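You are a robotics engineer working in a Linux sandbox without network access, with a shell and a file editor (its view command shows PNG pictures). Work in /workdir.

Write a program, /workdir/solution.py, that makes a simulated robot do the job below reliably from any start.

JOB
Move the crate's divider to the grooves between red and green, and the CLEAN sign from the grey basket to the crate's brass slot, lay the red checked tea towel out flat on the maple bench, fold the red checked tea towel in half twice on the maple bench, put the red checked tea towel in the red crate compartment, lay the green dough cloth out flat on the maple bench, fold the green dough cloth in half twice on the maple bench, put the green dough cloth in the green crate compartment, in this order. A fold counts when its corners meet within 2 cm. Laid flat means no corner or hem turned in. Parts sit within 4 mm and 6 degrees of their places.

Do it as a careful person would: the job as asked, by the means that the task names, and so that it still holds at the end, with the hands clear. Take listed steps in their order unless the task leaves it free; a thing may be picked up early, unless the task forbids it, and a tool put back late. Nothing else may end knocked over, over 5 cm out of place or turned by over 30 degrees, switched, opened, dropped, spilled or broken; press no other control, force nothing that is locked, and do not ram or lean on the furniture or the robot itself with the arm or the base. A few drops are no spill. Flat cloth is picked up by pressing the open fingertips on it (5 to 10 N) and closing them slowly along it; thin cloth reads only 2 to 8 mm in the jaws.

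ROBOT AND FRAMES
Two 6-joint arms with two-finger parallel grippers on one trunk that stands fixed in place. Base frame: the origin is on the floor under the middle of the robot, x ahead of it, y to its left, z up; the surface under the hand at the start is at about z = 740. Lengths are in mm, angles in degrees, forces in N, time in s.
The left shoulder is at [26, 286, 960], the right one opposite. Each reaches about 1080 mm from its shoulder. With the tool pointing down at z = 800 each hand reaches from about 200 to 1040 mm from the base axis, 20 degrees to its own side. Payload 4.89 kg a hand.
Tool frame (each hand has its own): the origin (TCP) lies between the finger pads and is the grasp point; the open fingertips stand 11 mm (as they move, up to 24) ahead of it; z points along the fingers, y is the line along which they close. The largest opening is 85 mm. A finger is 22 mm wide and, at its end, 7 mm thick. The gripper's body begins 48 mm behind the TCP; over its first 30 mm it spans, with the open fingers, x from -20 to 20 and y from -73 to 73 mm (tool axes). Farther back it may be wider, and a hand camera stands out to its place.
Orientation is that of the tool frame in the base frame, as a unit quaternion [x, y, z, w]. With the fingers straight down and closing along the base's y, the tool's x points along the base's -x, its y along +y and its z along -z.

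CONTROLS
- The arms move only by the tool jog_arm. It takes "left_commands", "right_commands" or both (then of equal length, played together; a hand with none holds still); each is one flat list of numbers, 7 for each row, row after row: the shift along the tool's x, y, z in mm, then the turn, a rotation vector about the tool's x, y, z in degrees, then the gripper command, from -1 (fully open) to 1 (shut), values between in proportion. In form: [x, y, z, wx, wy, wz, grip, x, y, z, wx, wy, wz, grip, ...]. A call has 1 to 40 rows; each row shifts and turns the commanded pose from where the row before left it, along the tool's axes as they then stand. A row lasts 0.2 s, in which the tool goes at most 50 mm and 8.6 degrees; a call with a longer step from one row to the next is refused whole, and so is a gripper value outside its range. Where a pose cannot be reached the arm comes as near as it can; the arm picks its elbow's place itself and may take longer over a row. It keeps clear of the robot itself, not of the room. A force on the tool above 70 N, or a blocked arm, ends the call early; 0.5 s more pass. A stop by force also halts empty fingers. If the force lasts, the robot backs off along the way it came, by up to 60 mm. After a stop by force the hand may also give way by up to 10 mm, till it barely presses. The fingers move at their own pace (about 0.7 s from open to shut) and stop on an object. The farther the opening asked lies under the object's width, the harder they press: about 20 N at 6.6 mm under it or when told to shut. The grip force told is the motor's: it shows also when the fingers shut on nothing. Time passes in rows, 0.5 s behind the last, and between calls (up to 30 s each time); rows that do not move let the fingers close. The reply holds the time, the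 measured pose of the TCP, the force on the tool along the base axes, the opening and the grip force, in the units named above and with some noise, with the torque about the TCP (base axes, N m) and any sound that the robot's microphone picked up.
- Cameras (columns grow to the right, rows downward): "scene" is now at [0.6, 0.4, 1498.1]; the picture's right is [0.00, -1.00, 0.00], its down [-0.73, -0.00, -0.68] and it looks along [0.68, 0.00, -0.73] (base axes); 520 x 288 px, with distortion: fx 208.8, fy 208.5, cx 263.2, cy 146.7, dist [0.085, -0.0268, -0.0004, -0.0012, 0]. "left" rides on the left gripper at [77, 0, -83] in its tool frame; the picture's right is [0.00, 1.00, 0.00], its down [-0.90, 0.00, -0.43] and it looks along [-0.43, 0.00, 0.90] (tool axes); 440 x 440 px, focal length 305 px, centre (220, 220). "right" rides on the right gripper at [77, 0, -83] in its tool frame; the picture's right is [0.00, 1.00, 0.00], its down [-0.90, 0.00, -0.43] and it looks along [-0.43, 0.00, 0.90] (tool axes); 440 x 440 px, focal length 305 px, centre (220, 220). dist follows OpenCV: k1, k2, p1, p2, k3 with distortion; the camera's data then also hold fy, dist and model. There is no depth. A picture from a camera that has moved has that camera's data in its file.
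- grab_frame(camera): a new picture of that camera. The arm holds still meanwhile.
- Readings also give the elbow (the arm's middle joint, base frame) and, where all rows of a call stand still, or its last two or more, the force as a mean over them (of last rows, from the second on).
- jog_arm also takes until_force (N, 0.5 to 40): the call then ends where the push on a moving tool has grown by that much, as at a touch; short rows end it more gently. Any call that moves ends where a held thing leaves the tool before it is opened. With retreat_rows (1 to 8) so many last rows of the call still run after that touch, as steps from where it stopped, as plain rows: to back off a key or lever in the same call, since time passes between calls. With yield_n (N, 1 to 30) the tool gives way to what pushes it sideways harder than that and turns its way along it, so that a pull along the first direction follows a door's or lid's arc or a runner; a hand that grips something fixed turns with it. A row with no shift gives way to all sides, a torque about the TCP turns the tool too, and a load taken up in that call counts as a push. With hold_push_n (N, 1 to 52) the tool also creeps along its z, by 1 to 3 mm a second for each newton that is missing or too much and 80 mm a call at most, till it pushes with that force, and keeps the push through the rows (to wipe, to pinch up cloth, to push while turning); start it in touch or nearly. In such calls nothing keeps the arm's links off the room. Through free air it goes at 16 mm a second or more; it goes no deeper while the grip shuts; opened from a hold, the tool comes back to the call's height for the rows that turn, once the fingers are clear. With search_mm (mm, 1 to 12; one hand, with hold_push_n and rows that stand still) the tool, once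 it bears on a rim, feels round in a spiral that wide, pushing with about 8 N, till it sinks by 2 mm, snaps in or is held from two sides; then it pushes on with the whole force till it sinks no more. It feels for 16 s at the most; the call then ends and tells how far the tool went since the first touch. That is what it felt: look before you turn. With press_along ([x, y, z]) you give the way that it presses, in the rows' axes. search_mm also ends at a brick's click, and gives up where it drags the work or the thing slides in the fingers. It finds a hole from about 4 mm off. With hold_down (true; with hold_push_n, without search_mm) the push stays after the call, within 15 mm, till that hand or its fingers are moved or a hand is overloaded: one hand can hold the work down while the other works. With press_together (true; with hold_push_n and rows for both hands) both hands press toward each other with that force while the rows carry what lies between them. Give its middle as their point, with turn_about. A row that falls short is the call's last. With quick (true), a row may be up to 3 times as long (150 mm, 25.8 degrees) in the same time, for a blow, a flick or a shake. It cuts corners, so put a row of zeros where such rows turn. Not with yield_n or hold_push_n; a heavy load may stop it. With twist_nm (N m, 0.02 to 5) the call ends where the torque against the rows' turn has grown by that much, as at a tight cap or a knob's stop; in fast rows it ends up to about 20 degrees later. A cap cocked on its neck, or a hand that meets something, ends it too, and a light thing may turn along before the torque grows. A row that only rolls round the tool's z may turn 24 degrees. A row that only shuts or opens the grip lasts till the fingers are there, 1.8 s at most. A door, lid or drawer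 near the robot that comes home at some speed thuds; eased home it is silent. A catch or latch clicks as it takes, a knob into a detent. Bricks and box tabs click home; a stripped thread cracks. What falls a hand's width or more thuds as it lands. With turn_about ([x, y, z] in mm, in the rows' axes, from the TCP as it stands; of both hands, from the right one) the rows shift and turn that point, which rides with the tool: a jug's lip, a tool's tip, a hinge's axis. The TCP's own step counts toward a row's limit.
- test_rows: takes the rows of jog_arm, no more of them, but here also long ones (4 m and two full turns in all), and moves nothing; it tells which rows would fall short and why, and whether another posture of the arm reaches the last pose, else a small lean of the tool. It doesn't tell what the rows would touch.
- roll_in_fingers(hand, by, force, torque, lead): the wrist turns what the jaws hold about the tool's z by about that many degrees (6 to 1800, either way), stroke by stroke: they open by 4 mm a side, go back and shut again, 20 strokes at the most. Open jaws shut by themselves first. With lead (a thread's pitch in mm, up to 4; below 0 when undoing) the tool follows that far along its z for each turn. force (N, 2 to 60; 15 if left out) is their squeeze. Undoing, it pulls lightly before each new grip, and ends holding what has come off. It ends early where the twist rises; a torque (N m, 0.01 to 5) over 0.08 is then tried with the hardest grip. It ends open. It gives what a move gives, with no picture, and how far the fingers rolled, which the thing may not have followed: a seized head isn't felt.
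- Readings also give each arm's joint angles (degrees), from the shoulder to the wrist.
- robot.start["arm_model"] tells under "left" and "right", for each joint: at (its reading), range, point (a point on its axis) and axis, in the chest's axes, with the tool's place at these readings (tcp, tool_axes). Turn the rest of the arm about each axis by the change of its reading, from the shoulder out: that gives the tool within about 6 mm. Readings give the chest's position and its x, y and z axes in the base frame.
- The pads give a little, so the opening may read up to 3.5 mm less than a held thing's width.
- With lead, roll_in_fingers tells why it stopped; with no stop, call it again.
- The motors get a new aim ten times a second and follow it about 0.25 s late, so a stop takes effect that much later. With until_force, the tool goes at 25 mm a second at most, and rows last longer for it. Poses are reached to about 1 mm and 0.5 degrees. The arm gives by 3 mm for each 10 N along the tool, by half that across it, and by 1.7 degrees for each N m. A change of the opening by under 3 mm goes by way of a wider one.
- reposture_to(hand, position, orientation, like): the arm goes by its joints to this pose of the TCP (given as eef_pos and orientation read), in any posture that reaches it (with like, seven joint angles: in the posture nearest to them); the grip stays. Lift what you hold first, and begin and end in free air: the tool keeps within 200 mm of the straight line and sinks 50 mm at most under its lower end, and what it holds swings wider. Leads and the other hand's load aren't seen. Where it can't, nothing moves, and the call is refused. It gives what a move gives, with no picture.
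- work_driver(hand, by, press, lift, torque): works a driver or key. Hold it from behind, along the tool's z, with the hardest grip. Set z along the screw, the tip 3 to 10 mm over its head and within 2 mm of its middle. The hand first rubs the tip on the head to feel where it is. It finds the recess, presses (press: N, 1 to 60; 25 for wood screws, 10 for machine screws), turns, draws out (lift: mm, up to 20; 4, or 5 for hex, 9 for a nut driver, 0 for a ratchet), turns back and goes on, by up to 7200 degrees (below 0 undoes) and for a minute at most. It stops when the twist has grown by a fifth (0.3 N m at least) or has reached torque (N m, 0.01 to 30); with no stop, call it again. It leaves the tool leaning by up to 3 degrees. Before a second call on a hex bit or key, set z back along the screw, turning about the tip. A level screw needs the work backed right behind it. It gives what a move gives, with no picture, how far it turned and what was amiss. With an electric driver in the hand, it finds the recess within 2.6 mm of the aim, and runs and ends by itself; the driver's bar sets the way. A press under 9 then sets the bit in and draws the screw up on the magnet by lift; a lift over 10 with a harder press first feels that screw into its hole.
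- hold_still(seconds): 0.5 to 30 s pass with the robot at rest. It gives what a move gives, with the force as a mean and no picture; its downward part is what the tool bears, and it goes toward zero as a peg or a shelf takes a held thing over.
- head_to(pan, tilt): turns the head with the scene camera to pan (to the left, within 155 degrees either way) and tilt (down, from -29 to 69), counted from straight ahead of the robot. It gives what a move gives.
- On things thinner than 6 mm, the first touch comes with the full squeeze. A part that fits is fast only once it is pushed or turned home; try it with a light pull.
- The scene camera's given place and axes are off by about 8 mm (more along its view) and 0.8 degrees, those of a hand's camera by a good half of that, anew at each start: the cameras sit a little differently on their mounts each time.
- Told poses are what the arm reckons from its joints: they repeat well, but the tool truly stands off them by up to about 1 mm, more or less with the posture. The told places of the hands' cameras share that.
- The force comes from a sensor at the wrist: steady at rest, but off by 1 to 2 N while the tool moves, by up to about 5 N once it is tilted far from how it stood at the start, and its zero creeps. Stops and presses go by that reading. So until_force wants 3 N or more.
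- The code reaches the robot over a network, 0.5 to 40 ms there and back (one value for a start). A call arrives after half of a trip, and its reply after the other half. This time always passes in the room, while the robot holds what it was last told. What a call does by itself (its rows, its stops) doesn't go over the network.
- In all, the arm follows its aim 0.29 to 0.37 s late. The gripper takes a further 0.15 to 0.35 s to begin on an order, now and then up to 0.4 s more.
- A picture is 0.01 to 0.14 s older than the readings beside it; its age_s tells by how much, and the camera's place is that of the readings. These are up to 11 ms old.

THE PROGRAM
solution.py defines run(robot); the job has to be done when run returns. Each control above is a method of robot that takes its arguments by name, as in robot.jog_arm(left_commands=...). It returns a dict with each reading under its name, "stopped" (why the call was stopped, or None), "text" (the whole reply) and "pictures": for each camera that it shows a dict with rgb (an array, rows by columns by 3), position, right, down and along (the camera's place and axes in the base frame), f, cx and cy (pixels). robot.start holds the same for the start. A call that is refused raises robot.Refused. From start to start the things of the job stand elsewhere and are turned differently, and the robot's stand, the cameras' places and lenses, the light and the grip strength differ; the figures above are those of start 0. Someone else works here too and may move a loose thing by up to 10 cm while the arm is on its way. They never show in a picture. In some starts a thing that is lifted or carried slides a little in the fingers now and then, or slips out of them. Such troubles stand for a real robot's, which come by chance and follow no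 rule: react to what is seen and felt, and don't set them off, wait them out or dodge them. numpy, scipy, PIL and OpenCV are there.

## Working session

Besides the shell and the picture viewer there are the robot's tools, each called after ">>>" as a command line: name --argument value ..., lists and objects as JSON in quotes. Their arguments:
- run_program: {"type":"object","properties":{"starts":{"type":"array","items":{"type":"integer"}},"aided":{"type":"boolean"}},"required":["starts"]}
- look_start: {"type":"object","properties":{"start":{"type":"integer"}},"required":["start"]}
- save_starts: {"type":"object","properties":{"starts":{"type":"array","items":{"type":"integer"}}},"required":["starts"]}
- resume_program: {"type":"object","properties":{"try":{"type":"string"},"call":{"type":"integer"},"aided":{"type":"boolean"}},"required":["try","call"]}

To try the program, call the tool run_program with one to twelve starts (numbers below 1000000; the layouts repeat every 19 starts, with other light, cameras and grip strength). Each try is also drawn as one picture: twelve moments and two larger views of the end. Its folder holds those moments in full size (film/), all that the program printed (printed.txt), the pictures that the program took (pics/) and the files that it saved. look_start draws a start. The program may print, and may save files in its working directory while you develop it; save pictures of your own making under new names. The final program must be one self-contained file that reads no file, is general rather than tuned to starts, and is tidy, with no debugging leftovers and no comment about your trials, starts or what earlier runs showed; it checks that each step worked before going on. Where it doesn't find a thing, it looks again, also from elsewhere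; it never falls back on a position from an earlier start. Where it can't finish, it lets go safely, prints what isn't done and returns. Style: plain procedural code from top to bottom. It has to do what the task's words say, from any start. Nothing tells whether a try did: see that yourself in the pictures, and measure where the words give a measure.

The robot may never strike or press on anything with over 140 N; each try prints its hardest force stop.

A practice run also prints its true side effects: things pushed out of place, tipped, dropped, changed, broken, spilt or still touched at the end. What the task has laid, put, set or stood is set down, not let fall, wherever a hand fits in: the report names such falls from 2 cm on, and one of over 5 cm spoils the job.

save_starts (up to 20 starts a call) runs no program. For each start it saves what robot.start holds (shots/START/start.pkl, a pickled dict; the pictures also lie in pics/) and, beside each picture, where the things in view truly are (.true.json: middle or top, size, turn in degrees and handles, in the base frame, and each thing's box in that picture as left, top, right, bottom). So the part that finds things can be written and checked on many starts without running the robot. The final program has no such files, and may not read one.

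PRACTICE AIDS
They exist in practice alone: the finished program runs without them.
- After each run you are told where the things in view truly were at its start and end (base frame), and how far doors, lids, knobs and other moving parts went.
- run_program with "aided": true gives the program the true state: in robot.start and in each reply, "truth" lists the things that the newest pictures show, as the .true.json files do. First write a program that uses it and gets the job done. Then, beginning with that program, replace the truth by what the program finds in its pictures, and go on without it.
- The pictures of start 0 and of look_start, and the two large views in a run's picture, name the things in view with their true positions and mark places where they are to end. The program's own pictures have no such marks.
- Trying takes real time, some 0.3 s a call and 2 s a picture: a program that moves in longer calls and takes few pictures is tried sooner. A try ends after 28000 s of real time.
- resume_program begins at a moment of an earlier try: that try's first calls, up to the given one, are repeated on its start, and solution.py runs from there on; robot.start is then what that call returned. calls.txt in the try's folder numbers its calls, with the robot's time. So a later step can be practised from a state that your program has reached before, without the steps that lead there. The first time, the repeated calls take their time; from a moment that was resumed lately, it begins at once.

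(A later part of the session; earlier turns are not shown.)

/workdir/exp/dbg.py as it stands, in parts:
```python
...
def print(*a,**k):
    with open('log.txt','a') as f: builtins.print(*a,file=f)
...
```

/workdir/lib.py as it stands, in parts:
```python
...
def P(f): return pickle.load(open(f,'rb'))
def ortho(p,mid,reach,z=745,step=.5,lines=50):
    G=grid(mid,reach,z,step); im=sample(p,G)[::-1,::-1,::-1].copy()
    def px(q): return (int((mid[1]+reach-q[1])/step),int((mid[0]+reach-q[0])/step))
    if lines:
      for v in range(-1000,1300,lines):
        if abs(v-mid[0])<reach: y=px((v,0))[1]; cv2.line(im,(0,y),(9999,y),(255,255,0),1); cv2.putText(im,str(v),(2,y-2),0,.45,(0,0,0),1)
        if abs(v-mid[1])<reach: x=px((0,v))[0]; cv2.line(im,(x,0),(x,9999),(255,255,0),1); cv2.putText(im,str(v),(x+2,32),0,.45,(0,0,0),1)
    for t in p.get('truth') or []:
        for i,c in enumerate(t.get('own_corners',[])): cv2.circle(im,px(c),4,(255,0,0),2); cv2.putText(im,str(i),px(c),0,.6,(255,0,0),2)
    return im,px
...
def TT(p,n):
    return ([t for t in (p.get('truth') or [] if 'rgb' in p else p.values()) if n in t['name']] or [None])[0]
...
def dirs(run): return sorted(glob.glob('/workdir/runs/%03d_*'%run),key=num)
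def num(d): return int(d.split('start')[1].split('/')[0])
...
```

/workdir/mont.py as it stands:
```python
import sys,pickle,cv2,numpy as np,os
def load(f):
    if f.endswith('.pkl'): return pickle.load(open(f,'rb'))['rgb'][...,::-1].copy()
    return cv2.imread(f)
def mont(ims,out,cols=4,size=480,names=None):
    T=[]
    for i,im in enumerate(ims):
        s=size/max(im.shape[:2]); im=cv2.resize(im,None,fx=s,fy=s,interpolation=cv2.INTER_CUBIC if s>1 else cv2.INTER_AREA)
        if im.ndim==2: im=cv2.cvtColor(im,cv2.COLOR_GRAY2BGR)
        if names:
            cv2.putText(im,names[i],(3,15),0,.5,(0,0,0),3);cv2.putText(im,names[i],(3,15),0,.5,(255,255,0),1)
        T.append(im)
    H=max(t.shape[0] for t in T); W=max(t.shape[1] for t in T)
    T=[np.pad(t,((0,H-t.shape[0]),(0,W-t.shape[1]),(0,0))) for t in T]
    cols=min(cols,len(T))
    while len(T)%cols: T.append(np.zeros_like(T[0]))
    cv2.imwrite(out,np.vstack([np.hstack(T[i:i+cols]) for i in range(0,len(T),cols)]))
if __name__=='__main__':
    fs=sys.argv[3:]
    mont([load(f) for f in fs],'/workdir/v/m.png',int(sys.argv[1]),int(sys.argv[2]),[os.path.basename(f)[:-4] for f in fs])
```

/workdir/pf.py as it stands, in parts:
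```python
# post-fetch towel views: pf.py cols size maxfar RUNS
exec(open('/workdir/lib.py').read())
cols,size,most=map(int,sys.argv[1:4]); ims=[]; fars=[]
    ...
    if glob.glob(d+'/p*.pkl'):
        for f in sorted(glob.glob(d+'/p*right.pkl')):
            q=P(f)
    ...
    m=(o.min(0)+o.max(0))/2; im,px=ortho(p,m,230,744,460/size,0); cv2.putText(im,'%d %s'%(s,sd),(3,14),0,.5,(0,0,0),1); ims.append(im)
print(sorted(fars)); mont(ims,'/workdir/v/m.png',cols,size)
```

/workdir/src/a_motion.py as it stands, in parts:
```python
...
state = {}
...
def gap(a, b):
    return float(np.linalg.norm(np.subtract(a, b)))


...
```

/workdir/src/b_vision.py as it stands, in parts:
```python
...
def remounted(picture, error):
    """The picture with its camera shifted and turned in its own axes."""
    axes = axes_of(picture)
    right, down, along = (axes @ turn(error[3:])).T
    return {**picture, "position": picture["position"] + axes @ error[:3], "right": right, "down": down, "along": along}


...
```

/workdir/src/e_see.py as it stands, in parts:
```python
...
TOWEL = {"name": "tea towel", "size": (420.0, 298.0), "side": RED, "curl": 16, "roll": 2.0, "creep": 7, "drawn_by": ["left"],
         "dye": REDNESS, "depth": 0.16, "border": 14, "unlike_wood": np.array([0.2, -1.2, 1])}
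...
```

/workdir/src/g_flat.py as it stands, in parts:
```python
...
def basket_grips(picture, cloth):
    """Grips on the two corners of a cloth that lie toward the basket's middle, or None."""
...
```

```bash
cd /workdir && cat src/d_crate.py src/e_see.py src/i_main.py
```

```text
# ---------------------------------------------------------------- making room

def lower(hand, z, push=6.0):
    """Lower a hand to a height, or until it touches something. Gives the height that it reached."""
    move({hand: [(at(pose(hand)[0], z), None, None)]}, speed=25, until_force=push)
    return pose(hand)[0][2]


def rise(hand, z=CLEAR, width=None):
    move({hand: [(at(pose(hand)[0], z), None, width)]}, speed=140)


def take(hand, position, orientation, width, clearance):
    """Come down over a thin upright plate and shut on it. Tells whether it is held."""
    travel({hand: (position + UP * clearance, orientation)}, width, rest=2)
    if lower(hand, position[2]) < position[2] + 3:
        set_jaws({hand: 0}, rest=0)
        if 1 < opening(hand) < 11:
            return True
        set_jaws({hand: width}, rest=0)
    rise(hand)
    return False


def plan_room():
    """Choose places for the crate and the basket between which a cloth can be spread."""
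    near, right = state["bench"]
    x, y = max(near + 230, 560), 380.0
    while spare("right", at((x + 45, y - 90), BASKET_RIM + TIPS), tool(90)) < 5 and y > 0:
        y -= 10
    aside = max(right + 135, min(-440, y - 750))
    y = max(y, aside + 735)
    state["aside"] = {"crate": np.array([max(near + 255, 580), aside, 180 * round(state["crate"][2] / 180)]),
                      "basket": np.array([x, y, 180])}
    state["work"] = state["cloth"] = np.array([x, (aside + y) / 2 + 6])


def slide(name, goal):
    """Slide the crate or the basket over the bench to a place, holding it by a long wall."""
    hand = THINGS[name][0]
    side, rim, spots = {"crate": (CRATE_SIDE + CRATE_WALL / 2, CRATE_RIM, (-130, -85, -38, 38, 85, 130)),
                        "basket": (BASKET_HALF[1] - 2, BASKET_RIM, (0, 60, 120))}[name]
    for attempt in range(6):
        change = at(goal[:2] - state[name][:2], wrap(goal[2] - state[name][2]))
        if np.linalg.norm(change[:2]) < 15 + 5 * attempt and abs(change[2]) < 6 + 3 * attempt:
            return
        change[2] += np.clip(change[2], -5, 5) * min(attempt, 1)
        count = int(max(np.linalg.norm(change[:2]) / 22, abs(change[2]) / 6)) + 1
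        places = [state[name] + change * part for part in np.linspace(0, 1, count + 1)]
        plans = []
        for u, v, flip in itertools.product(spots, (side, -side), (0, 180)):
            path = [(at(world(place, (u, v)), rim + 6), tool(place[2] + flip), None) for place in places]
            ease = min(spare(hand, position + UP * 80, orientation) for position, orientation, _ in path)
            plans.append((min(ease, 30) * 10 - abs(u) - abs(wrap(places[0][2] + flip)) / 4 - abs(path[0][0][1]) / 9, path))
        path = max(plans, key=lambda plan: plan[0])[1]
        if take(hand, *path[0][:2], 26, 24):
            move({hand: path[1:]}, speed=130)
            set_jaws({hand: 26}, rest=0)
            state[name] = np.array(goal, float)
        find(name)
    raise RuntimeError(f"the {name} cannot be moved")


def arrange(name, places):
    """Look for the crate or the basket and slide it to its place if it is not there. Gives a picture of it there."""
    travel({hand: parked(hand) for hand in HANDS}, OPEN)
    picture, before = find(name), state[name]
    slide(name, places[name])
    return picture if state[name] is before else find(name)


# ---------------------------------------------------------------- seeing the cloths

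TOWEL = {"name": "tea towel", "size": (420.0, 298.0), "side": RED, "curl": 16, "roll": 2.0, "creep": 7, "drawn_by": ["left"],
         "dye": REDNESS, "depth": 0.16, "border": 14, "unlike_wood": np.array([0.2, -1.2, 1])}
DOUGH_CLOTH = {"name": "dough cloth", "size": (280.0, 280.0), "side": GREEN, "curl": 24, "roll": 3.5, "creep": 3, "drawn_by": [],
               "dye": np.array([-1.5, 2, -0.5]), "depth": 0.07, "border": 0, "unlike_wood": np.array([-1, 0.4, 0.6])}
CELL = 1.5


def grown(mask, mm):
    return ndimage.distance_transform_edt(~mask) * CELL <= mm


def shrunk(mask, mm):
    return ndimage.distance_transform_edt(mask) * CELL > mm


def largest(mask):
    labels, count = ndimage.label(mask)
    return labels == 1 + np.bincount(labels.ravel())[1:].argmax() if count else mask


def dyed_like(rgb, cloth):
    return ndimage.binary_opening(hue(rgb, cloth["dye"]) > cloth["depth"], iterations=2)


def behind(picture, table, name):
    """Which points of a table the crate or the basket hides from the camera."""
    half = {"crate": (212, CRATE_SIDE + 12), "basket": BASKET_HALF + (12, 5)}[name]
    eye = picture["position"]
    parts = np.linspace(0, (BASKET_RIM - BENCH) / (eye[2] - BENCH), 3)
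    return np.any([within(local(state[name], (table + (eye - table) * part)[..., :2]), half) for part in parts], axis=0)


def outline_in(picture, cloth, middle):
    """Outline of a cloth that lies on the bench or juts over its near edge, counterclockwise, or None."""
    table = grid(middle, 420, BENCH + 4, CELL)
    rgb = cv2.GaussianBlur(sample(picture, table), (0, 0), 0.8)
    depth = table[..., 0] - state["bench"][0]
    free = ~behind(picture, table, "crate") & ~behind(picture, table, "basket") & (rgb.max(axis=-1) > 30) & (depth > -70)
    dyed = dyed_like(rgb, cloth) & free
    if dyed.sum() * CELL ** 2 < 1500:
        return None
    core = largest(shrunk(grown(dyed, 24), 24))
    near = grown(core, 28)
    ring = grown(core, 55) & ~near & free & (depth > 5)
    value = hue(rgb, cloth["unlike_wood"])
    ring &= value < np.percentile(value[ring], 92)
    wood = cv2.GaussianBlur(value * ring, (0, 0), 25) / (cv2.GaussianBlur(ring.astype(np.float32), (0, 0), 25) + 1e-6)
    on_bench = value > (wood + np.percentile(value[core], 30)) / 2
    on_floor = rgb[..., 1] > 0.7 * np.percentile(rgb[..., 1][core], 50)
    mask = (on_bench | (depth < -6)) & (on_floor | (depth > 8)) & near & free | dyed
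    mask = largest(ndimage.binary_opening(ndimage.binary_fill_holes(mask), iterations=2))
    cells = cv2.findContours(mask.astype(np.uint8), cv2.RETR_EXTERNAL, cv2.CHAIN_APPROX_NONE)[0][0][:, 0]
    return table[cells[:, 1], cells[:, 0], :2]


def see(cloth, distance):
    """Outline of a cloth on the bench, from a view that shows all of it; None if it is not there."""
    middle, yaw = state["cloth"], 0
    for swing in (0, 0, 25, -25):
        target = at(middle + way(yaw) * distance / 8.5, BENCH)
        travel({"left": (at((560, state["work"][1] + 360 + yaw), 1020), tool(-45)),
                "right": viewpoint("right", target, distance, yaw + swing - bearing("right", middle))}, OPEN, rest=2)
        picture = photo("right")
        outline = outline_in(picture, cloth, middle)
        middle = state["work"] if outline is None else (outline.min(axis=0) + outline.max(axis=0)) / 2
        if outline is not None:
            pixels = project(picture, np.column_stack([outline, np.full(len(outline), BENCH)]))
            if (within(pixels - (220, 131), (214, 128)) | within(pixels - (220, 300), (92, 100))).all():
                break
            yaw = max(yaw, 90 * (np.ptp(outline[:, 0]) > max(np.ptp(outline[:, 1]), 330)))
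        distance = min(distance + 90, 600)
    state["cloth"] = middle
    return outline


def area(outline):
    return cv2.contourArea(outline.astype(np.float32))


def corner_toward(outline, diagonal):
    """The outline's outermost corner toward a heading, as though it were square."""
    tip = outline[(outline @ way(diagonal)).argmax()]
    around = outline[np.linalg.norm(outline - tip, axis=1) < 14]
    return sum(side * (around @ side).max() for side in (way(diagonal - 45), way(diagonal + 45)))


def corners_of(outline):
    """The outline's four outermost corners: near right, far right, far left, near left."""
    angle = (cv2.minAreaRect(outline.astype(np.float32))[2] + 45) % 90 - 45
    return np.array([corner_toward(outline, angle + diagonal) for diagonal in (-135, -45, 45, 135)])


def corner_near(picture, cloth, guess, diagonal):
    """A corner of the cloth that points toward a heading, from a close view; the guess where it does not show."""
    table = grid(guess, 36, BENCH + 3, 0.5)
    rgb = cv2.GaussianBlur(sample(picture, table), (0, 0), 1.5)
    value, lit = hue(rgb, cloth["unlike_wood"]), rgb.max(axis=-1) > 0.45 * np.median(rgb.max(axis=-1))
    wood, dye = np.percentile(value[lit], (25, 94))
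    mask = largest(ndimage.binary_opening((value > (wood + dye) / 2) & lit, iterations=3))
    corner = corner_toward(table[mask][:, :2], diagonal) if dye - wood > 0.04 and mask.any() else guess
    return corner if gap(corner, guess) < 32 else guess


def sides_of(corners):
    """Lengths of the right, far, left and near side."""
    return np.linalg.norm(np.roll(corners, -1, axis=0) - corners, axis=1)


def angle_at(outline, corner, radius=16):
    """The outline's angle near a corner, in degrees."""
    tip = outline[np.linalg.norm(outline - corner, axis=1).argmin()]
    around = outline[np.linalg.norm(outline - tip, axis=1) < radius]
    return 2 * np.degrees(np.arcsin(np.linalg.norm(around[:, None] - around, axis=2).max() / (2 * radius)))


def lies_flat(outline, cloth, leeway):
    """Whether the outline has the cloth's whole area, whole sides and square corners."""
    corners, (length, width) = corners_of(outline), cloth["size"]
    return (area(outline) > (length - 13.5) * (width - 13.5)
            and (sides_of(corners) > np.array([width, length] * 2) - cloth["curl"] - leeway).all()
            and all(angle_at(outline, corner) < 120 + 4 * leeway for corner in corners))


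# ---------------------------------------------------------------- the job

def put_away(cloth):
    """Lay a cloth out flat, fold it twice and stow it; undo folds that come out badly and begin anew."""
    fetch(cloth)
    for leeway in (0, 0, 1, 2, 3, 5):
        corners = fold_once(cloth, lay_flat(cloth))
        if is_folded(corners, cloth, 1, leeway):
            corners = fold_again(cloth, corners)
        if is_folded(corners, cloth, 2, leeway):
            if stow(cloth, corners):
                return
        elif is_folded(corners, cloth, 2, ROUGHLY):
            undo_two_folds(cloth, corners)
        elif is_folded(corners, cloth, 1, ROUGHLY):
            undo_one_fold(cloth, corners)
    raise RuntimeError(f"the {cloth['name']} does not come out folded")


def put_back():
    for name in THINGS:
        arrange(name, state["homes"])


def let_go():
    """Set down whatever the hands hold, open them and take them away."""
    for hand in HANDS:
        if state["width"][hand] == 0 and opening(hand) > 0.8:
            lower(hand, FLOOR + TIPS, 5)
            set_jaws({hand: 30}, rest=0)
    travel({hand: parked(hand) for hand in HANDS}, OPEN)


def run(robot):
    wake(robot)
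    steps = [("moving the divider", (survey, plan_room, move_divider)),
             ("moving the CLEAN sign", (move_sign,)),
             ("folding and stowing the tea towel", (measure_edge, lambda: put_away(TOWEL))),
             ("folding and stowing the dough cloth", (lambda: put_away(DOUGH_CLOTH),)),
             ("sliding the crate and the basket back", (put_back,))]
    try:
        while steps:
            for action in steps[0][1]:
                action()
            steps.pop(0)
    except (RuntimeError, robot.Refused) as trouble:
        print(f"Stopped, since {trouble}. Not done: {', '.join(name for name, _ in steps)}.")
    let_go()
```

```bash
cd /workdir; cat src/h_fold.py
```

```text
# ---------------------------------------------------------------- folding

FOLD_JUT, STOW_JUT = 20.0, 24.0
INSET = 42.0
DRAWN = 7.0
ROUGHLY = 25.0
SPRING = np.array([5.0, 1.0])


def is_folded(corners, cloth, folds, leeway):
    """Whether corners have the sides that one or two exact folds give. Layers that miss each other change them."""
    if corners is None:
        return False
    excess = sides_of(corners) - np.array(cloth["size"][::-1] * 2) / ((folds, 2) * 2)
    least, most = {1: ((-6, -9, -15, -12), (8, 4, 15, 5)), 2: ((-13, -8, -20, -8), (cloth["creep"], 10, 15, 17))}[folds]
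    return bool(((excess + leeway > least) & (excess - leeway < most)).all())


def corners_seen(cloth):
    outline = see(cloth, 415)
    return None if outline is None else corners_of(outline)


def fold_once(cloth, corners):
    """Pinch up the flat cloth's middle line, let the halves hang side by side and drag them down together."""
    near, far = (corners[0] + corners[3]) / 2, (corners[1] + corners[2]) / 2
    along = unit(far - near)
    near -= across(along) * cloth["roll"]
    skew = turn(UP * np.clip(0.9 * (corners[1] - corners[2]) @ along - 8, -10, 10))
    grips = {hand: (point, skew @ facing) for hand, (point, facing) in pair(near + along * 14, far - along * 14).items()}
    if not (pinch(grips, 40) or pinch(grips, 44)):
        return None
    drop = cloth["size"][0] / 2
    goal, start = moved(grips, state["work"] + (0, 105), -heading(along)), -drop - 85
    follow([over(grips, 90, 0, 0.6 * drop), over(goal, 90, start + drop / 2, drop + 10), over(goal, 90, start, drop + 5)],
           150, rest=2)
    follow([over(goal, 90, start + ahead, z) for ahead, z in
            ((25, drop - 30), (70, drop - 80), (80, drop - 45), (drop + 20, 30), (drop + 40, 14), (drop + 85, 12))], 130)
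    set_jaws({hand: 45 for hand in grips}, rest=0)
    state["cloth"] = state["work"]
    return corners_seen(cloth)


def jut_out(cloth, corners, side, jut):
    """Slide a folded cloth under the fingertips until one of its sides juts over the near edge. Gives its corners.

    The jutting hem droops into shade, so its place is reckoned from the far corners."""
    near, lengths = state["bench"][0], sides_of(corners)[[side - 3, side - 1]]
    for tolerance in (6, 8, 11):
        first, second, middle = corners[side], corners[side - 3], corners.mean(axis=0)
        along = unit(second - first)
        depth = 21 + max(jut, near - min(first[0], second[0]))
        spot = (first + second) / 2 + across(along) * depth
        grips, spin = {"right": (spot, tool(heading(along) + 90))}, wrap(-90 - heading(along))
        state["cloth"] = (near - jut + depth, state["work"][1]) - turn(UP * spin)[:2, :2] @ (spot - middle)
        settle_on(grips, OPEN, BENCH + 6)
        press("right", 7)
        path = []
        for part in np.linspace(0, 1, 13)[1:]:
            twist = turn(UP * spin * part)
            place = middle + (state["cloth"] - middle) * part + twist[:2, :2] @ (spot - middle)
            path.append((at(place, pose("right")[0][2]), twist @ grips["right"][1], None))
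        move({"right": path}, speed=100, hold_push_n=7)
        corners, side = corners_seen(cloth), 3
        if corners is None:
            break
        corners[[0, 3], 0] = corners[[1, 2], 0] - lengths
        if (np.abs(near - jut - corners[[0, 3], 0]) < (tolerance, tolerance + 6)).all():
            return corners
    return None


def scoop_lean():
    """How far the fingers may lean away from the robot at the bench's edge, with the wrist clear of the trunk."""
    return np.interp(state["bench"][0], (250, 295), (24, 35))


def clamp(grips, layers):
    """Bring the lower finger up under the layers that jut over the edge and shut on them. Tells whether all are held."""
    lean = scoop_lean()

    def lower_tip(ahead, height, width):
        tips = (ahead, height) + way(lean) * width / 2 + way(lean - 90) * (TIPS - tips_ahead(width))
        return over(grips, 0, *tips, lean, width)

    travel({hand: step[:2] for hand, step in lower_tip(-40, 12, OPEN).items()}, OPEN)
    follow([lower_tip(*step) for step in (
        (-36, -14, OPEN), (-23, -26, OPEN), (-10, -30, OPEN), (-9, -22, 76), (-8, -14, 66), (-7, -7, 56), (-6, -2, 48),
        (-5, 2, 40), (-4, 4, 32), (-3, 5, 24), (-2, 6, 16), (-1, 6.5, 8), (0, 7, 0))], 80, rest=1)
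    if holds(grips, thinnest=0.35 + 0.8 * layers):
        return True
    follow([lower_tip(*step) for step in ((-8, 0, 24), (-14, -6, 48), (-26, -12, 80), (-38, -10, 80), (-38, 30, 80))], 50)
    return False


def lay_down(grips, lay, height, lean, widths):
    """Open leaning fingers by stages and draw them off the clamped hem, so that it tips over flat."""
    for stage, width in enumerate(widths):
        follow([over(grips, lay, *(way(90 - lean) * (8 * stage + back) + (0, height)), -lean, width)
                for back in (1, 3, 5, 7)], 70)
    follow([over(grips, lay, lean * 0.8, height + 22, -lean), over(grips, lay, lean * 1.2, height + 80, -lean)], 70)


def turn_over(cloth, corners, grips):
    """Turn the clamped near corners over onto the far ones, and look where these lie before setting down."""
    ends = {"right": (0, 1, -45), "left": (3, 2, 45)}
    targets = {hand: corners[far] - (DRAWN, 0) for hand, (_, far, _) in ends.items()}

    def aim():
        right, left = (targets[hand] + (grips[hand][0] - corners[near]) * (-1, 1) - SPRING
                       for hand, (near, _, _) in ends.items())
        span = gap(grips["right"][0], grips["left"][0])
        return {"right": (right, grips["right"][1]), "left": (right + unit(left - right) * span, grips["left"][1])}

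    def arch(twelfths):
        height = 0.375 * gap(middle_of(grips), middle_of(aim()))
        follow([over(between(grips, aim(), (1 - np.cos(np.pi * part)) / 2), 0, 0, 7 + 4 * part + height * np.sin(np.pi * part),
                     scoop_lean() * (1 - part) - 45 * part) for part in np.array(twelfths) / 12], 100, rest=2)

    arch(range(1, 11))
    for hand, (_, _, diagonal) in ends.items():
        targets[hand] = corner_near(photo(hand), cloth, targets[hand], diagonal)
    arch((11, 12))
    for hand in HANDS:
        lay_down({hand: aim()[hand]}, 0, 11, 45, (16, 32))
    state["cloth"] = middle_of(aim()) - (45, 0)


def fold_again(cloth, corners):
    """Take the halved cloth by its near end and fold it away from the robot."""
    near = state["bench"][0]
    for more in (0, 5, 10):
        corners = jut_out(cloth, corners, 3, FOLD_JUT + more)
        if not is_folded(corners, cloth, 1, ROUGHLY):
            break
        grips = pair(np.array([near, corners[0][1] + 16]), np.array([near, corners[3][1] - 15]))
        if clamp(grips, 2):
            turn_over(cloth, corners, grips)
            break
    return corners_seen(cloth)


def peel(grips):
    """Pinch up no more than the top layer. Tells whether it is held."""
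    return any(pinch(grips, width, BENCH + 4, thickest)
               for width, thickest in ((31, 2.6), (28, 2.6), (36, 2.6), (32, 3.6), (42, 3.6)))


def undo_one_fold(cloth, corners):
    """Take the upper layer of a halved cloth by its free corners and lay the cloth out by them."""
    along = unit(corners[1] - corners[0])
    inset = max(24, state["bench"][0] + 14 - corners[0][0])
    grips = pair(corners[0] + inset * along + 34 * across(along), corners[1] - 18 * along + 34 * across(along))
    if peel(grips):
        lay_out(grips, heading(along) - 90, cloth["size"][::-1], HANDS)


def undo_two_folds(cloth, corners):
    """Turn the packet's top corner back with one hand, take the next with the other and lay the cloth out by them."""
    along = unit(corners[2] - corners[1])
    spot = corners[1] + 22 * along + 32 * across(along)
    back = unit(across(corners[2] - corners[0]))
    grips = pair(spot, spot + back * max(2 * (corners[0] - spot) @ back, 135))
    first, aside = {"left": (spot, tool(heading(along)))}, {"left": grips["left"]}
    travel({"right": parked("right")})
    if peel(first):
        follow([over(between(first, aside, part), 0, 0, z) for part, z in ((0.33, 65), (0.67, 60), (1, 30))], 120)
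        held = peel({"right": (spot, leaning(10, heading(back)) @ tool(heading(along)))})
        lay_out(grips if held else aside, heading(back) + 90, cloth["size"])


# ---------------------------------------------------------------- stowing

def carry(cloth, grips, aside):
    """Lift the clamped packet, draw it over the crate's wall and lay it down in its compartment."""
    crate, side, length = state["crate"], cloth["side"], cloth["size"][0] / 2
    lay, drop, end = (crate[2] + 90) % 180 - 180, length - STOW_JUT, length / 2 - STOW_JUT - 7
    goal = moved(grips, world(crate, (side * (CRATE_ENDS[side] + 3) / 2, 0)) + way(lay + 90) * aside, lay + 180)
    hanging, beside = moved(grips, middle_of(grips) + (0.85 * drop, 0)), moved(goal, middle_of(goal) - way(lay) * 170)
    lift = ((0.1, 0.3, 28), (0.35, 0.68, 15), (0.7, 0.95, 5))
    follow([over(grips, 0, ahead * drop, z * drop, lean) for ahead, z, lean in lift]
           + [over(between(hanging, beside, part), 0, 0, drop + 35) for part in (0, 0.5, 1)], 120, rest=3)
    follow([over(goal, lay, *step) for step in ((-100, drop + 25, -5), (end - 0.55 * drop, 0.75 * drop + 15, -12),
                                                (end - 30, 50, -20), (end - 8, 24, -20), (end, 17, -20))], 100, rest=1)
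    lay_down(moved(goal, middle_of(goal) + way(lay) * end), lay, 17, 20, (16,))


def packet_in(picture, cloth):
    """Whether the white of the cloth's pattern shows in its compartment, spread no wider than on a packet."""
    middle = (cloth["side"] * CRATE_ENDS[cloth["side"]] / 2, 0)
    spots = grid(middle, 140, 0, CELL)[..., :2]
    rgb = sample(picture, np.dstack([world(state["crate"], spots), np.full(spots.shape[:2], FLOOR + 10)]))
    pale = rgb.min(axis=-1)
    white = (pale > 1.35 * cv2.morphologyEx(pale, cv2.MORPH_OPEN, np.ones((23, 23)))) & (pale > 0.63 * rgb.max(axis=-1))
    white = ndimage.binary_opening(white & ~dyed_like(rgb, cloth), np.ones((2, 2)))
    spots = spots[white & within(spots - middle, (abs(middle[0]) - 8, CRATE_SIDE - 6))]
    return (len(spots) * CELL ** 2 > 500
            and np.ptp(np.percentile(spots, (2, 98), axis=0), axis=0).max() < cloth["size"][0] / 2 + 22)


def stow(cloth, corners):
    """Turn the packet's open side over the bench's edge, clamp it near its corners and carry it to the crate.

    A packet that falls open there is brought back to the bench. Tells whether it lies in the crate."""
    for side, more in ((0, 0), (3, 4), (3, 8)):
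        corners = jut_out(cloth, corners, side, STOW_JUT + more)
        if corners is None:
            break
        find("crate")
        grips = {"right": (np.array([state["bench"][0], corners[0][1] + INSET]), tool(-90))}
        if clamp(grips, 4):
            carry(cloth, grips, gap(corners[0], corners[3]) / 2 - INSET)
            state["filled"] = True
            if any(packet_in(find("crate"), cloth) for _ in range(2)):
                return True
            grips = {"right": (grooves(cloth["side"] * 90)[:2], tool())}
            if any(pinch(grips, width, FLOOR + 8) for width in (42, 50, 58)):
                lay_out(grips, 180, cloth["size"])
            break
    return False
```

```bash
cd /workdir && cat > k1.py <<'E'
# k1.py corner cols size RUN[,starts] : close crops of one true corner in each flatten view
exec(open('/workdir/lib.py').read())
k=int(sys.argv[1]); cols=int(sys.argv[2]); size=int(sys.argv[3]); ims=[]; N=int(sys.argv[4])
for spec in sys.argv[5:]:
  run,*ss=map(int,spec.split(','))
  for d in dirs(run):
    if ss and num(d) not in ss: continue
    ps=[p for f in sorted(glob.glob(d+'/p*right.pkl')) for p in [P(f)] if 'see' in p['who'] and TT(p,'tea') and not p['state']['filled']]
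    ps=[p for p,q in zip(ps,ps[1:]+[None]) if q is None or TT(p,'tea')['own_corners']!=TT(q,'tea')['own_corners']]
    for p in ps[:N]:
        state.update(p['state']); p=remounted(p,state['mounts']['right']); t=TT(p,'tea'); c=np.array(t['own_corners'][k]); p['truth']=[t]
        im,px=ortho(p,c[:2],55,744,110/size,0)
        cv2.putText(im,'%d z%d'%(num(d),c[2]),(3,14),0,.5,(0,0,0),1); ims.append(im)
mont(ims,'/workdir/v/m.png',cols,size)
E
python3 k1.py 1 8 230 2 66
```

```text
(no output)
```

View /workdir/v/m.png

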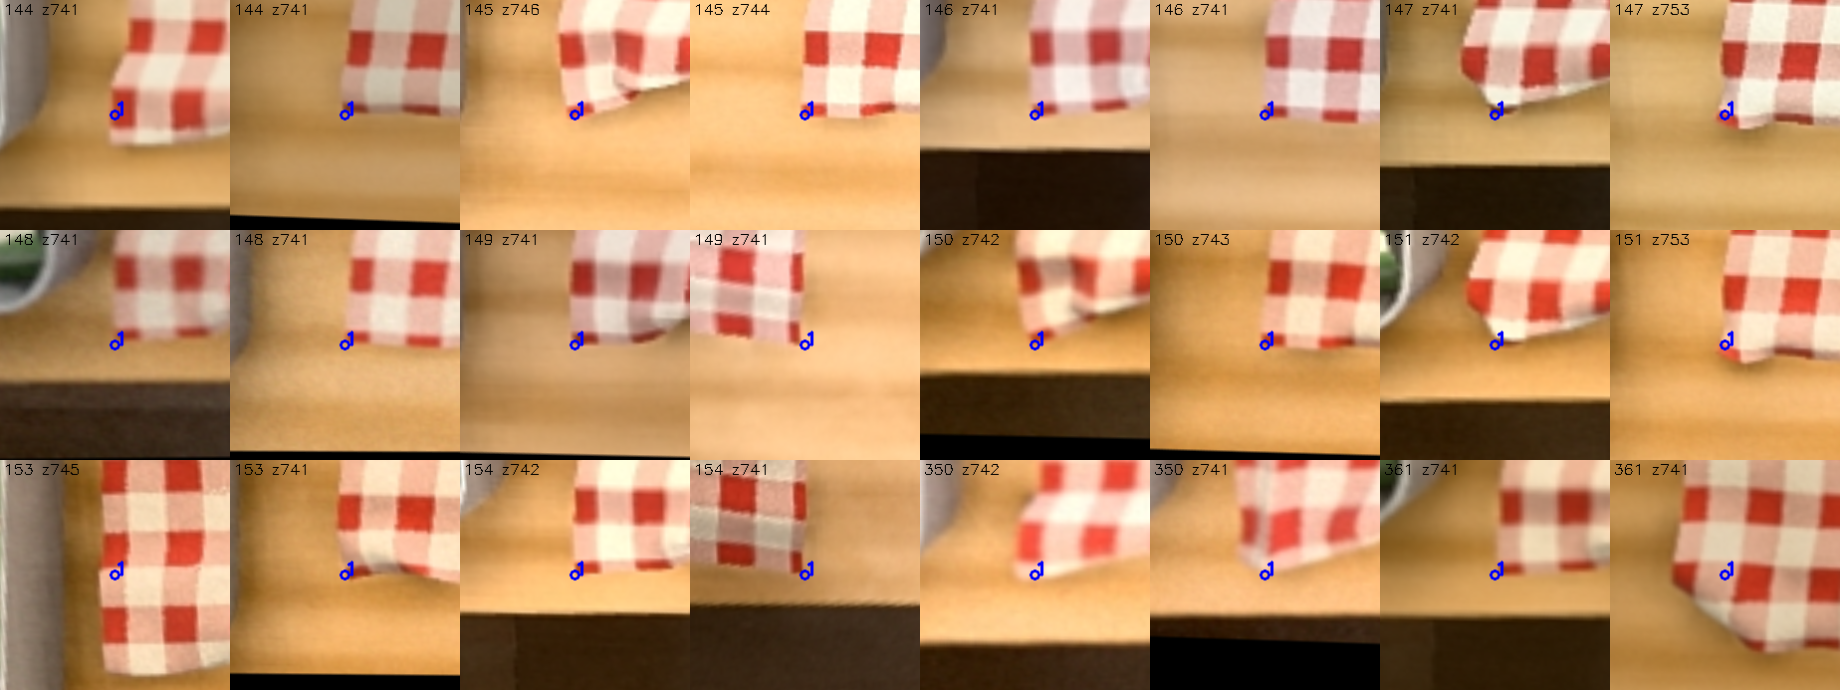

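```bash
cd /workdir && cat > bg2.py <<'E'
exec(open('/workdir/lib.py').read())
ims=[]
for run in map(int,sys.argv[1:]):
  for d in dirs(run):
    fs=sorted(glob.glob(d+'/p*.pkl')); last=None; rest=[]
    for f in fs:
        if 'scene' in f: continue
        p=P(f)
        if 'see' in p['who']:
            rest.append(p)
            if len(rest)>5: break
        elif not rest and 'fetch' in p['who']: last=p
    if last is None or not TT(last,'tea'): continue
    p=last; state.update(p['state']); p=remounted(p,state['mounts']['left']); t=TT(p,'tea')
    g=basket_grips(p,TOWEL); c=np.array(t['own_corners'])
    cs=[]
    for q in rest:
        tt=TT(q,'tea')
        if tt and (not cs or cs[-1]!=tt['own_corners']): cs.append(tt['own_corners'])
    cs=np.array(cs)
    print(run,num(d),'L',np.round(g['left'][0]-c[1,:2]),'R',np.round(g['right'][0]-c[2,:2]),'span',round(gap(g['left'][0],g['right'][0])),'| left',[round(gap(x[0],x[1])) for x in cs[:2]],'far',round(gap(cs[0][0],cs[0][3])),'near',round(gap(cs[0][1],cs[0][2])),'z1',cs[:2,1,2])
    if len(ims)<12:
        p['truth']=[t]; m=c[:,:2].mean(0); im,px=ortho(p,m,140,758,280/300,0)
        for pt,R in g.values():
            for s in (1,-1): cv2.line(im,px(pt+s*22*R[:2,1]+11*R[:2,0]),px(pt+s*22*R[:2,1]-11*R[:2,0]),(0,0,0),2)
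        cv2.putText(im,'%d'%num(d),(3,14),0,.5,(0,0,0),1); ims.append(im)
mont(ims,'/workdir/v/m.png',6,300)
E
python3 bg2.py 66 59 54 51
```

```text
Traceback (most recent call last):
  File "/workdir/bg2.py", line 27, in <module>
    mont(ims,'/workdir/v/m.png',6,300)
    ~~~~^^^^^^^^^^^^^^^^^^^^^^^^^^^^^^
  File "/workdir/mont.py", line 13, in mont
    H=max(t.shape[0] for t in T); W=max(t.shape[1] for t in T)
ValueError: max() iterable argument is empty
```

View /workdir/v/m.png

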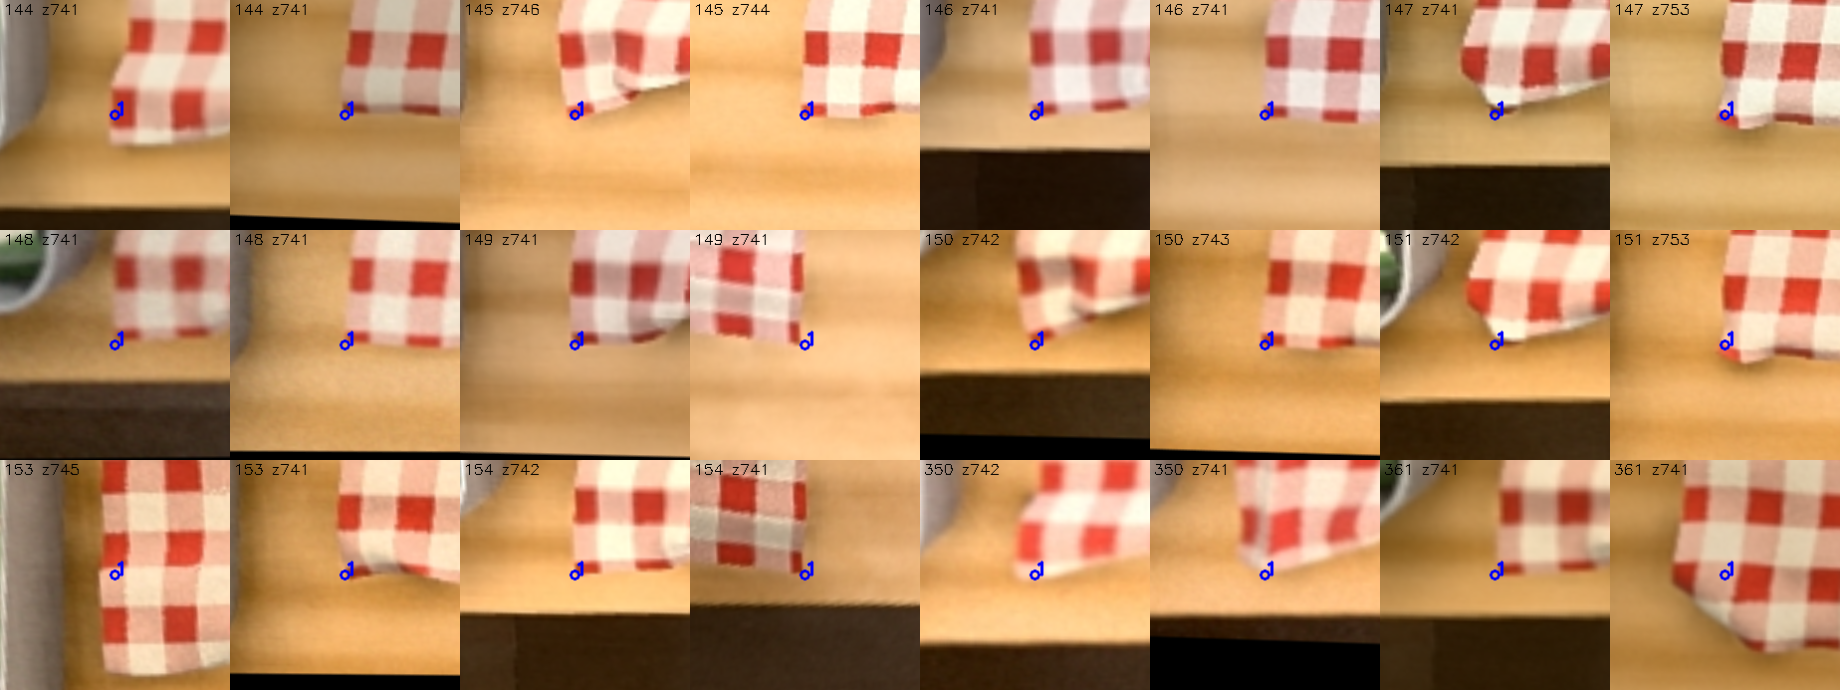

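```bash
cd /workdir && sed -i "s/elif not rest and 'fetch' in p\['who'\]: last=p/elif not rest and 'left' in f and TT(p,'tea') and TT(p,'tea')['own_corners'][1][2]>760 and TT(p,'tea')['own_corners'][3][1]>100: last=p/" bg2.py && python3 bg2.py 66 59 54
```

```text
66 144 L [ 40. -22.] R [34. 18.] span 180 | left [265, 294] far 411 near 392 z1 [741. 741.]
66 145 L [ 38. -22.] R [35. 18.] span 180 | left [297, 292] far 416 near 385 z1 [746. 744.]
66 146 L [ 40. -22.] R [32. 19.] span 180 | left [298, 287] far 416 near 401 z1 [741. 741.]
66 147 L [ 40. -23.] R [35. 19.] span 180 | left [289, 286] far 418 near 391 z1 [741. 753.]
66 148 L [ 41. -21.] R [34. 20.] span 180 | left [297, 295] far 418 near 385 z1 [741. 741.]
66 149 L [ 39. -21.] R [32. 20.] span 180 | left [298, 297] far 396 near 365 z1 [741. 741.]
66 150 L [ 41. -22.] R [39. 19.] span 180 | left [296, 295] far 419 near 361 z1 [742. 743.]
66 151 L [ 40. -23.] R [37. 17.] span 180 | left [287, 287] far 397 near 386 z1 [742. 753.]
66 153 L [ 40. -23.] R [32. 17.] span 179 | left [208, 291] far 416 near 371 z1 [745. 741.]
66 154 L [ 40. -22.] R [32. 18.] span 179 | left [298, 297] far 416 near 330 z1 [742. 741.]
66 350 L [ 39. -22.] R [33. 18.] span 180 | left [271, 285] far 304 near 367 z1 [742. 741.]
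66 361 L [ 40. -22.] R [33. 19.] span 180 | left [298, 261] far 388 near 374 z1 [741. 741.]
59 114 L [ 40. -21.] R [37. 19.] span 180 | left [274, 292] far 415 near 366 z1 [741. 741.]Traceback (most recent call last):
  File "/workdir/bg2.py", line 21, in <module>
    print(run,num(d),'L',np.round(g['left'][0]-c[1,:2]),'R',np.round(g['right'][0]-c[2,:2]),'span',round(gap(g['left'][0],g['right'][0])),'| left',[round(gap(x[0],x[1])) for x in cs[:2]],'far',round(gap(cs[0][0],cs[0][3])),'near',round(gap(cs[0][1],cs[0][2])),'z1',cs[:2,1,2])
                                  ~^^^^^^^^
TypeError: 'NoneType' object is not subscriptable
```

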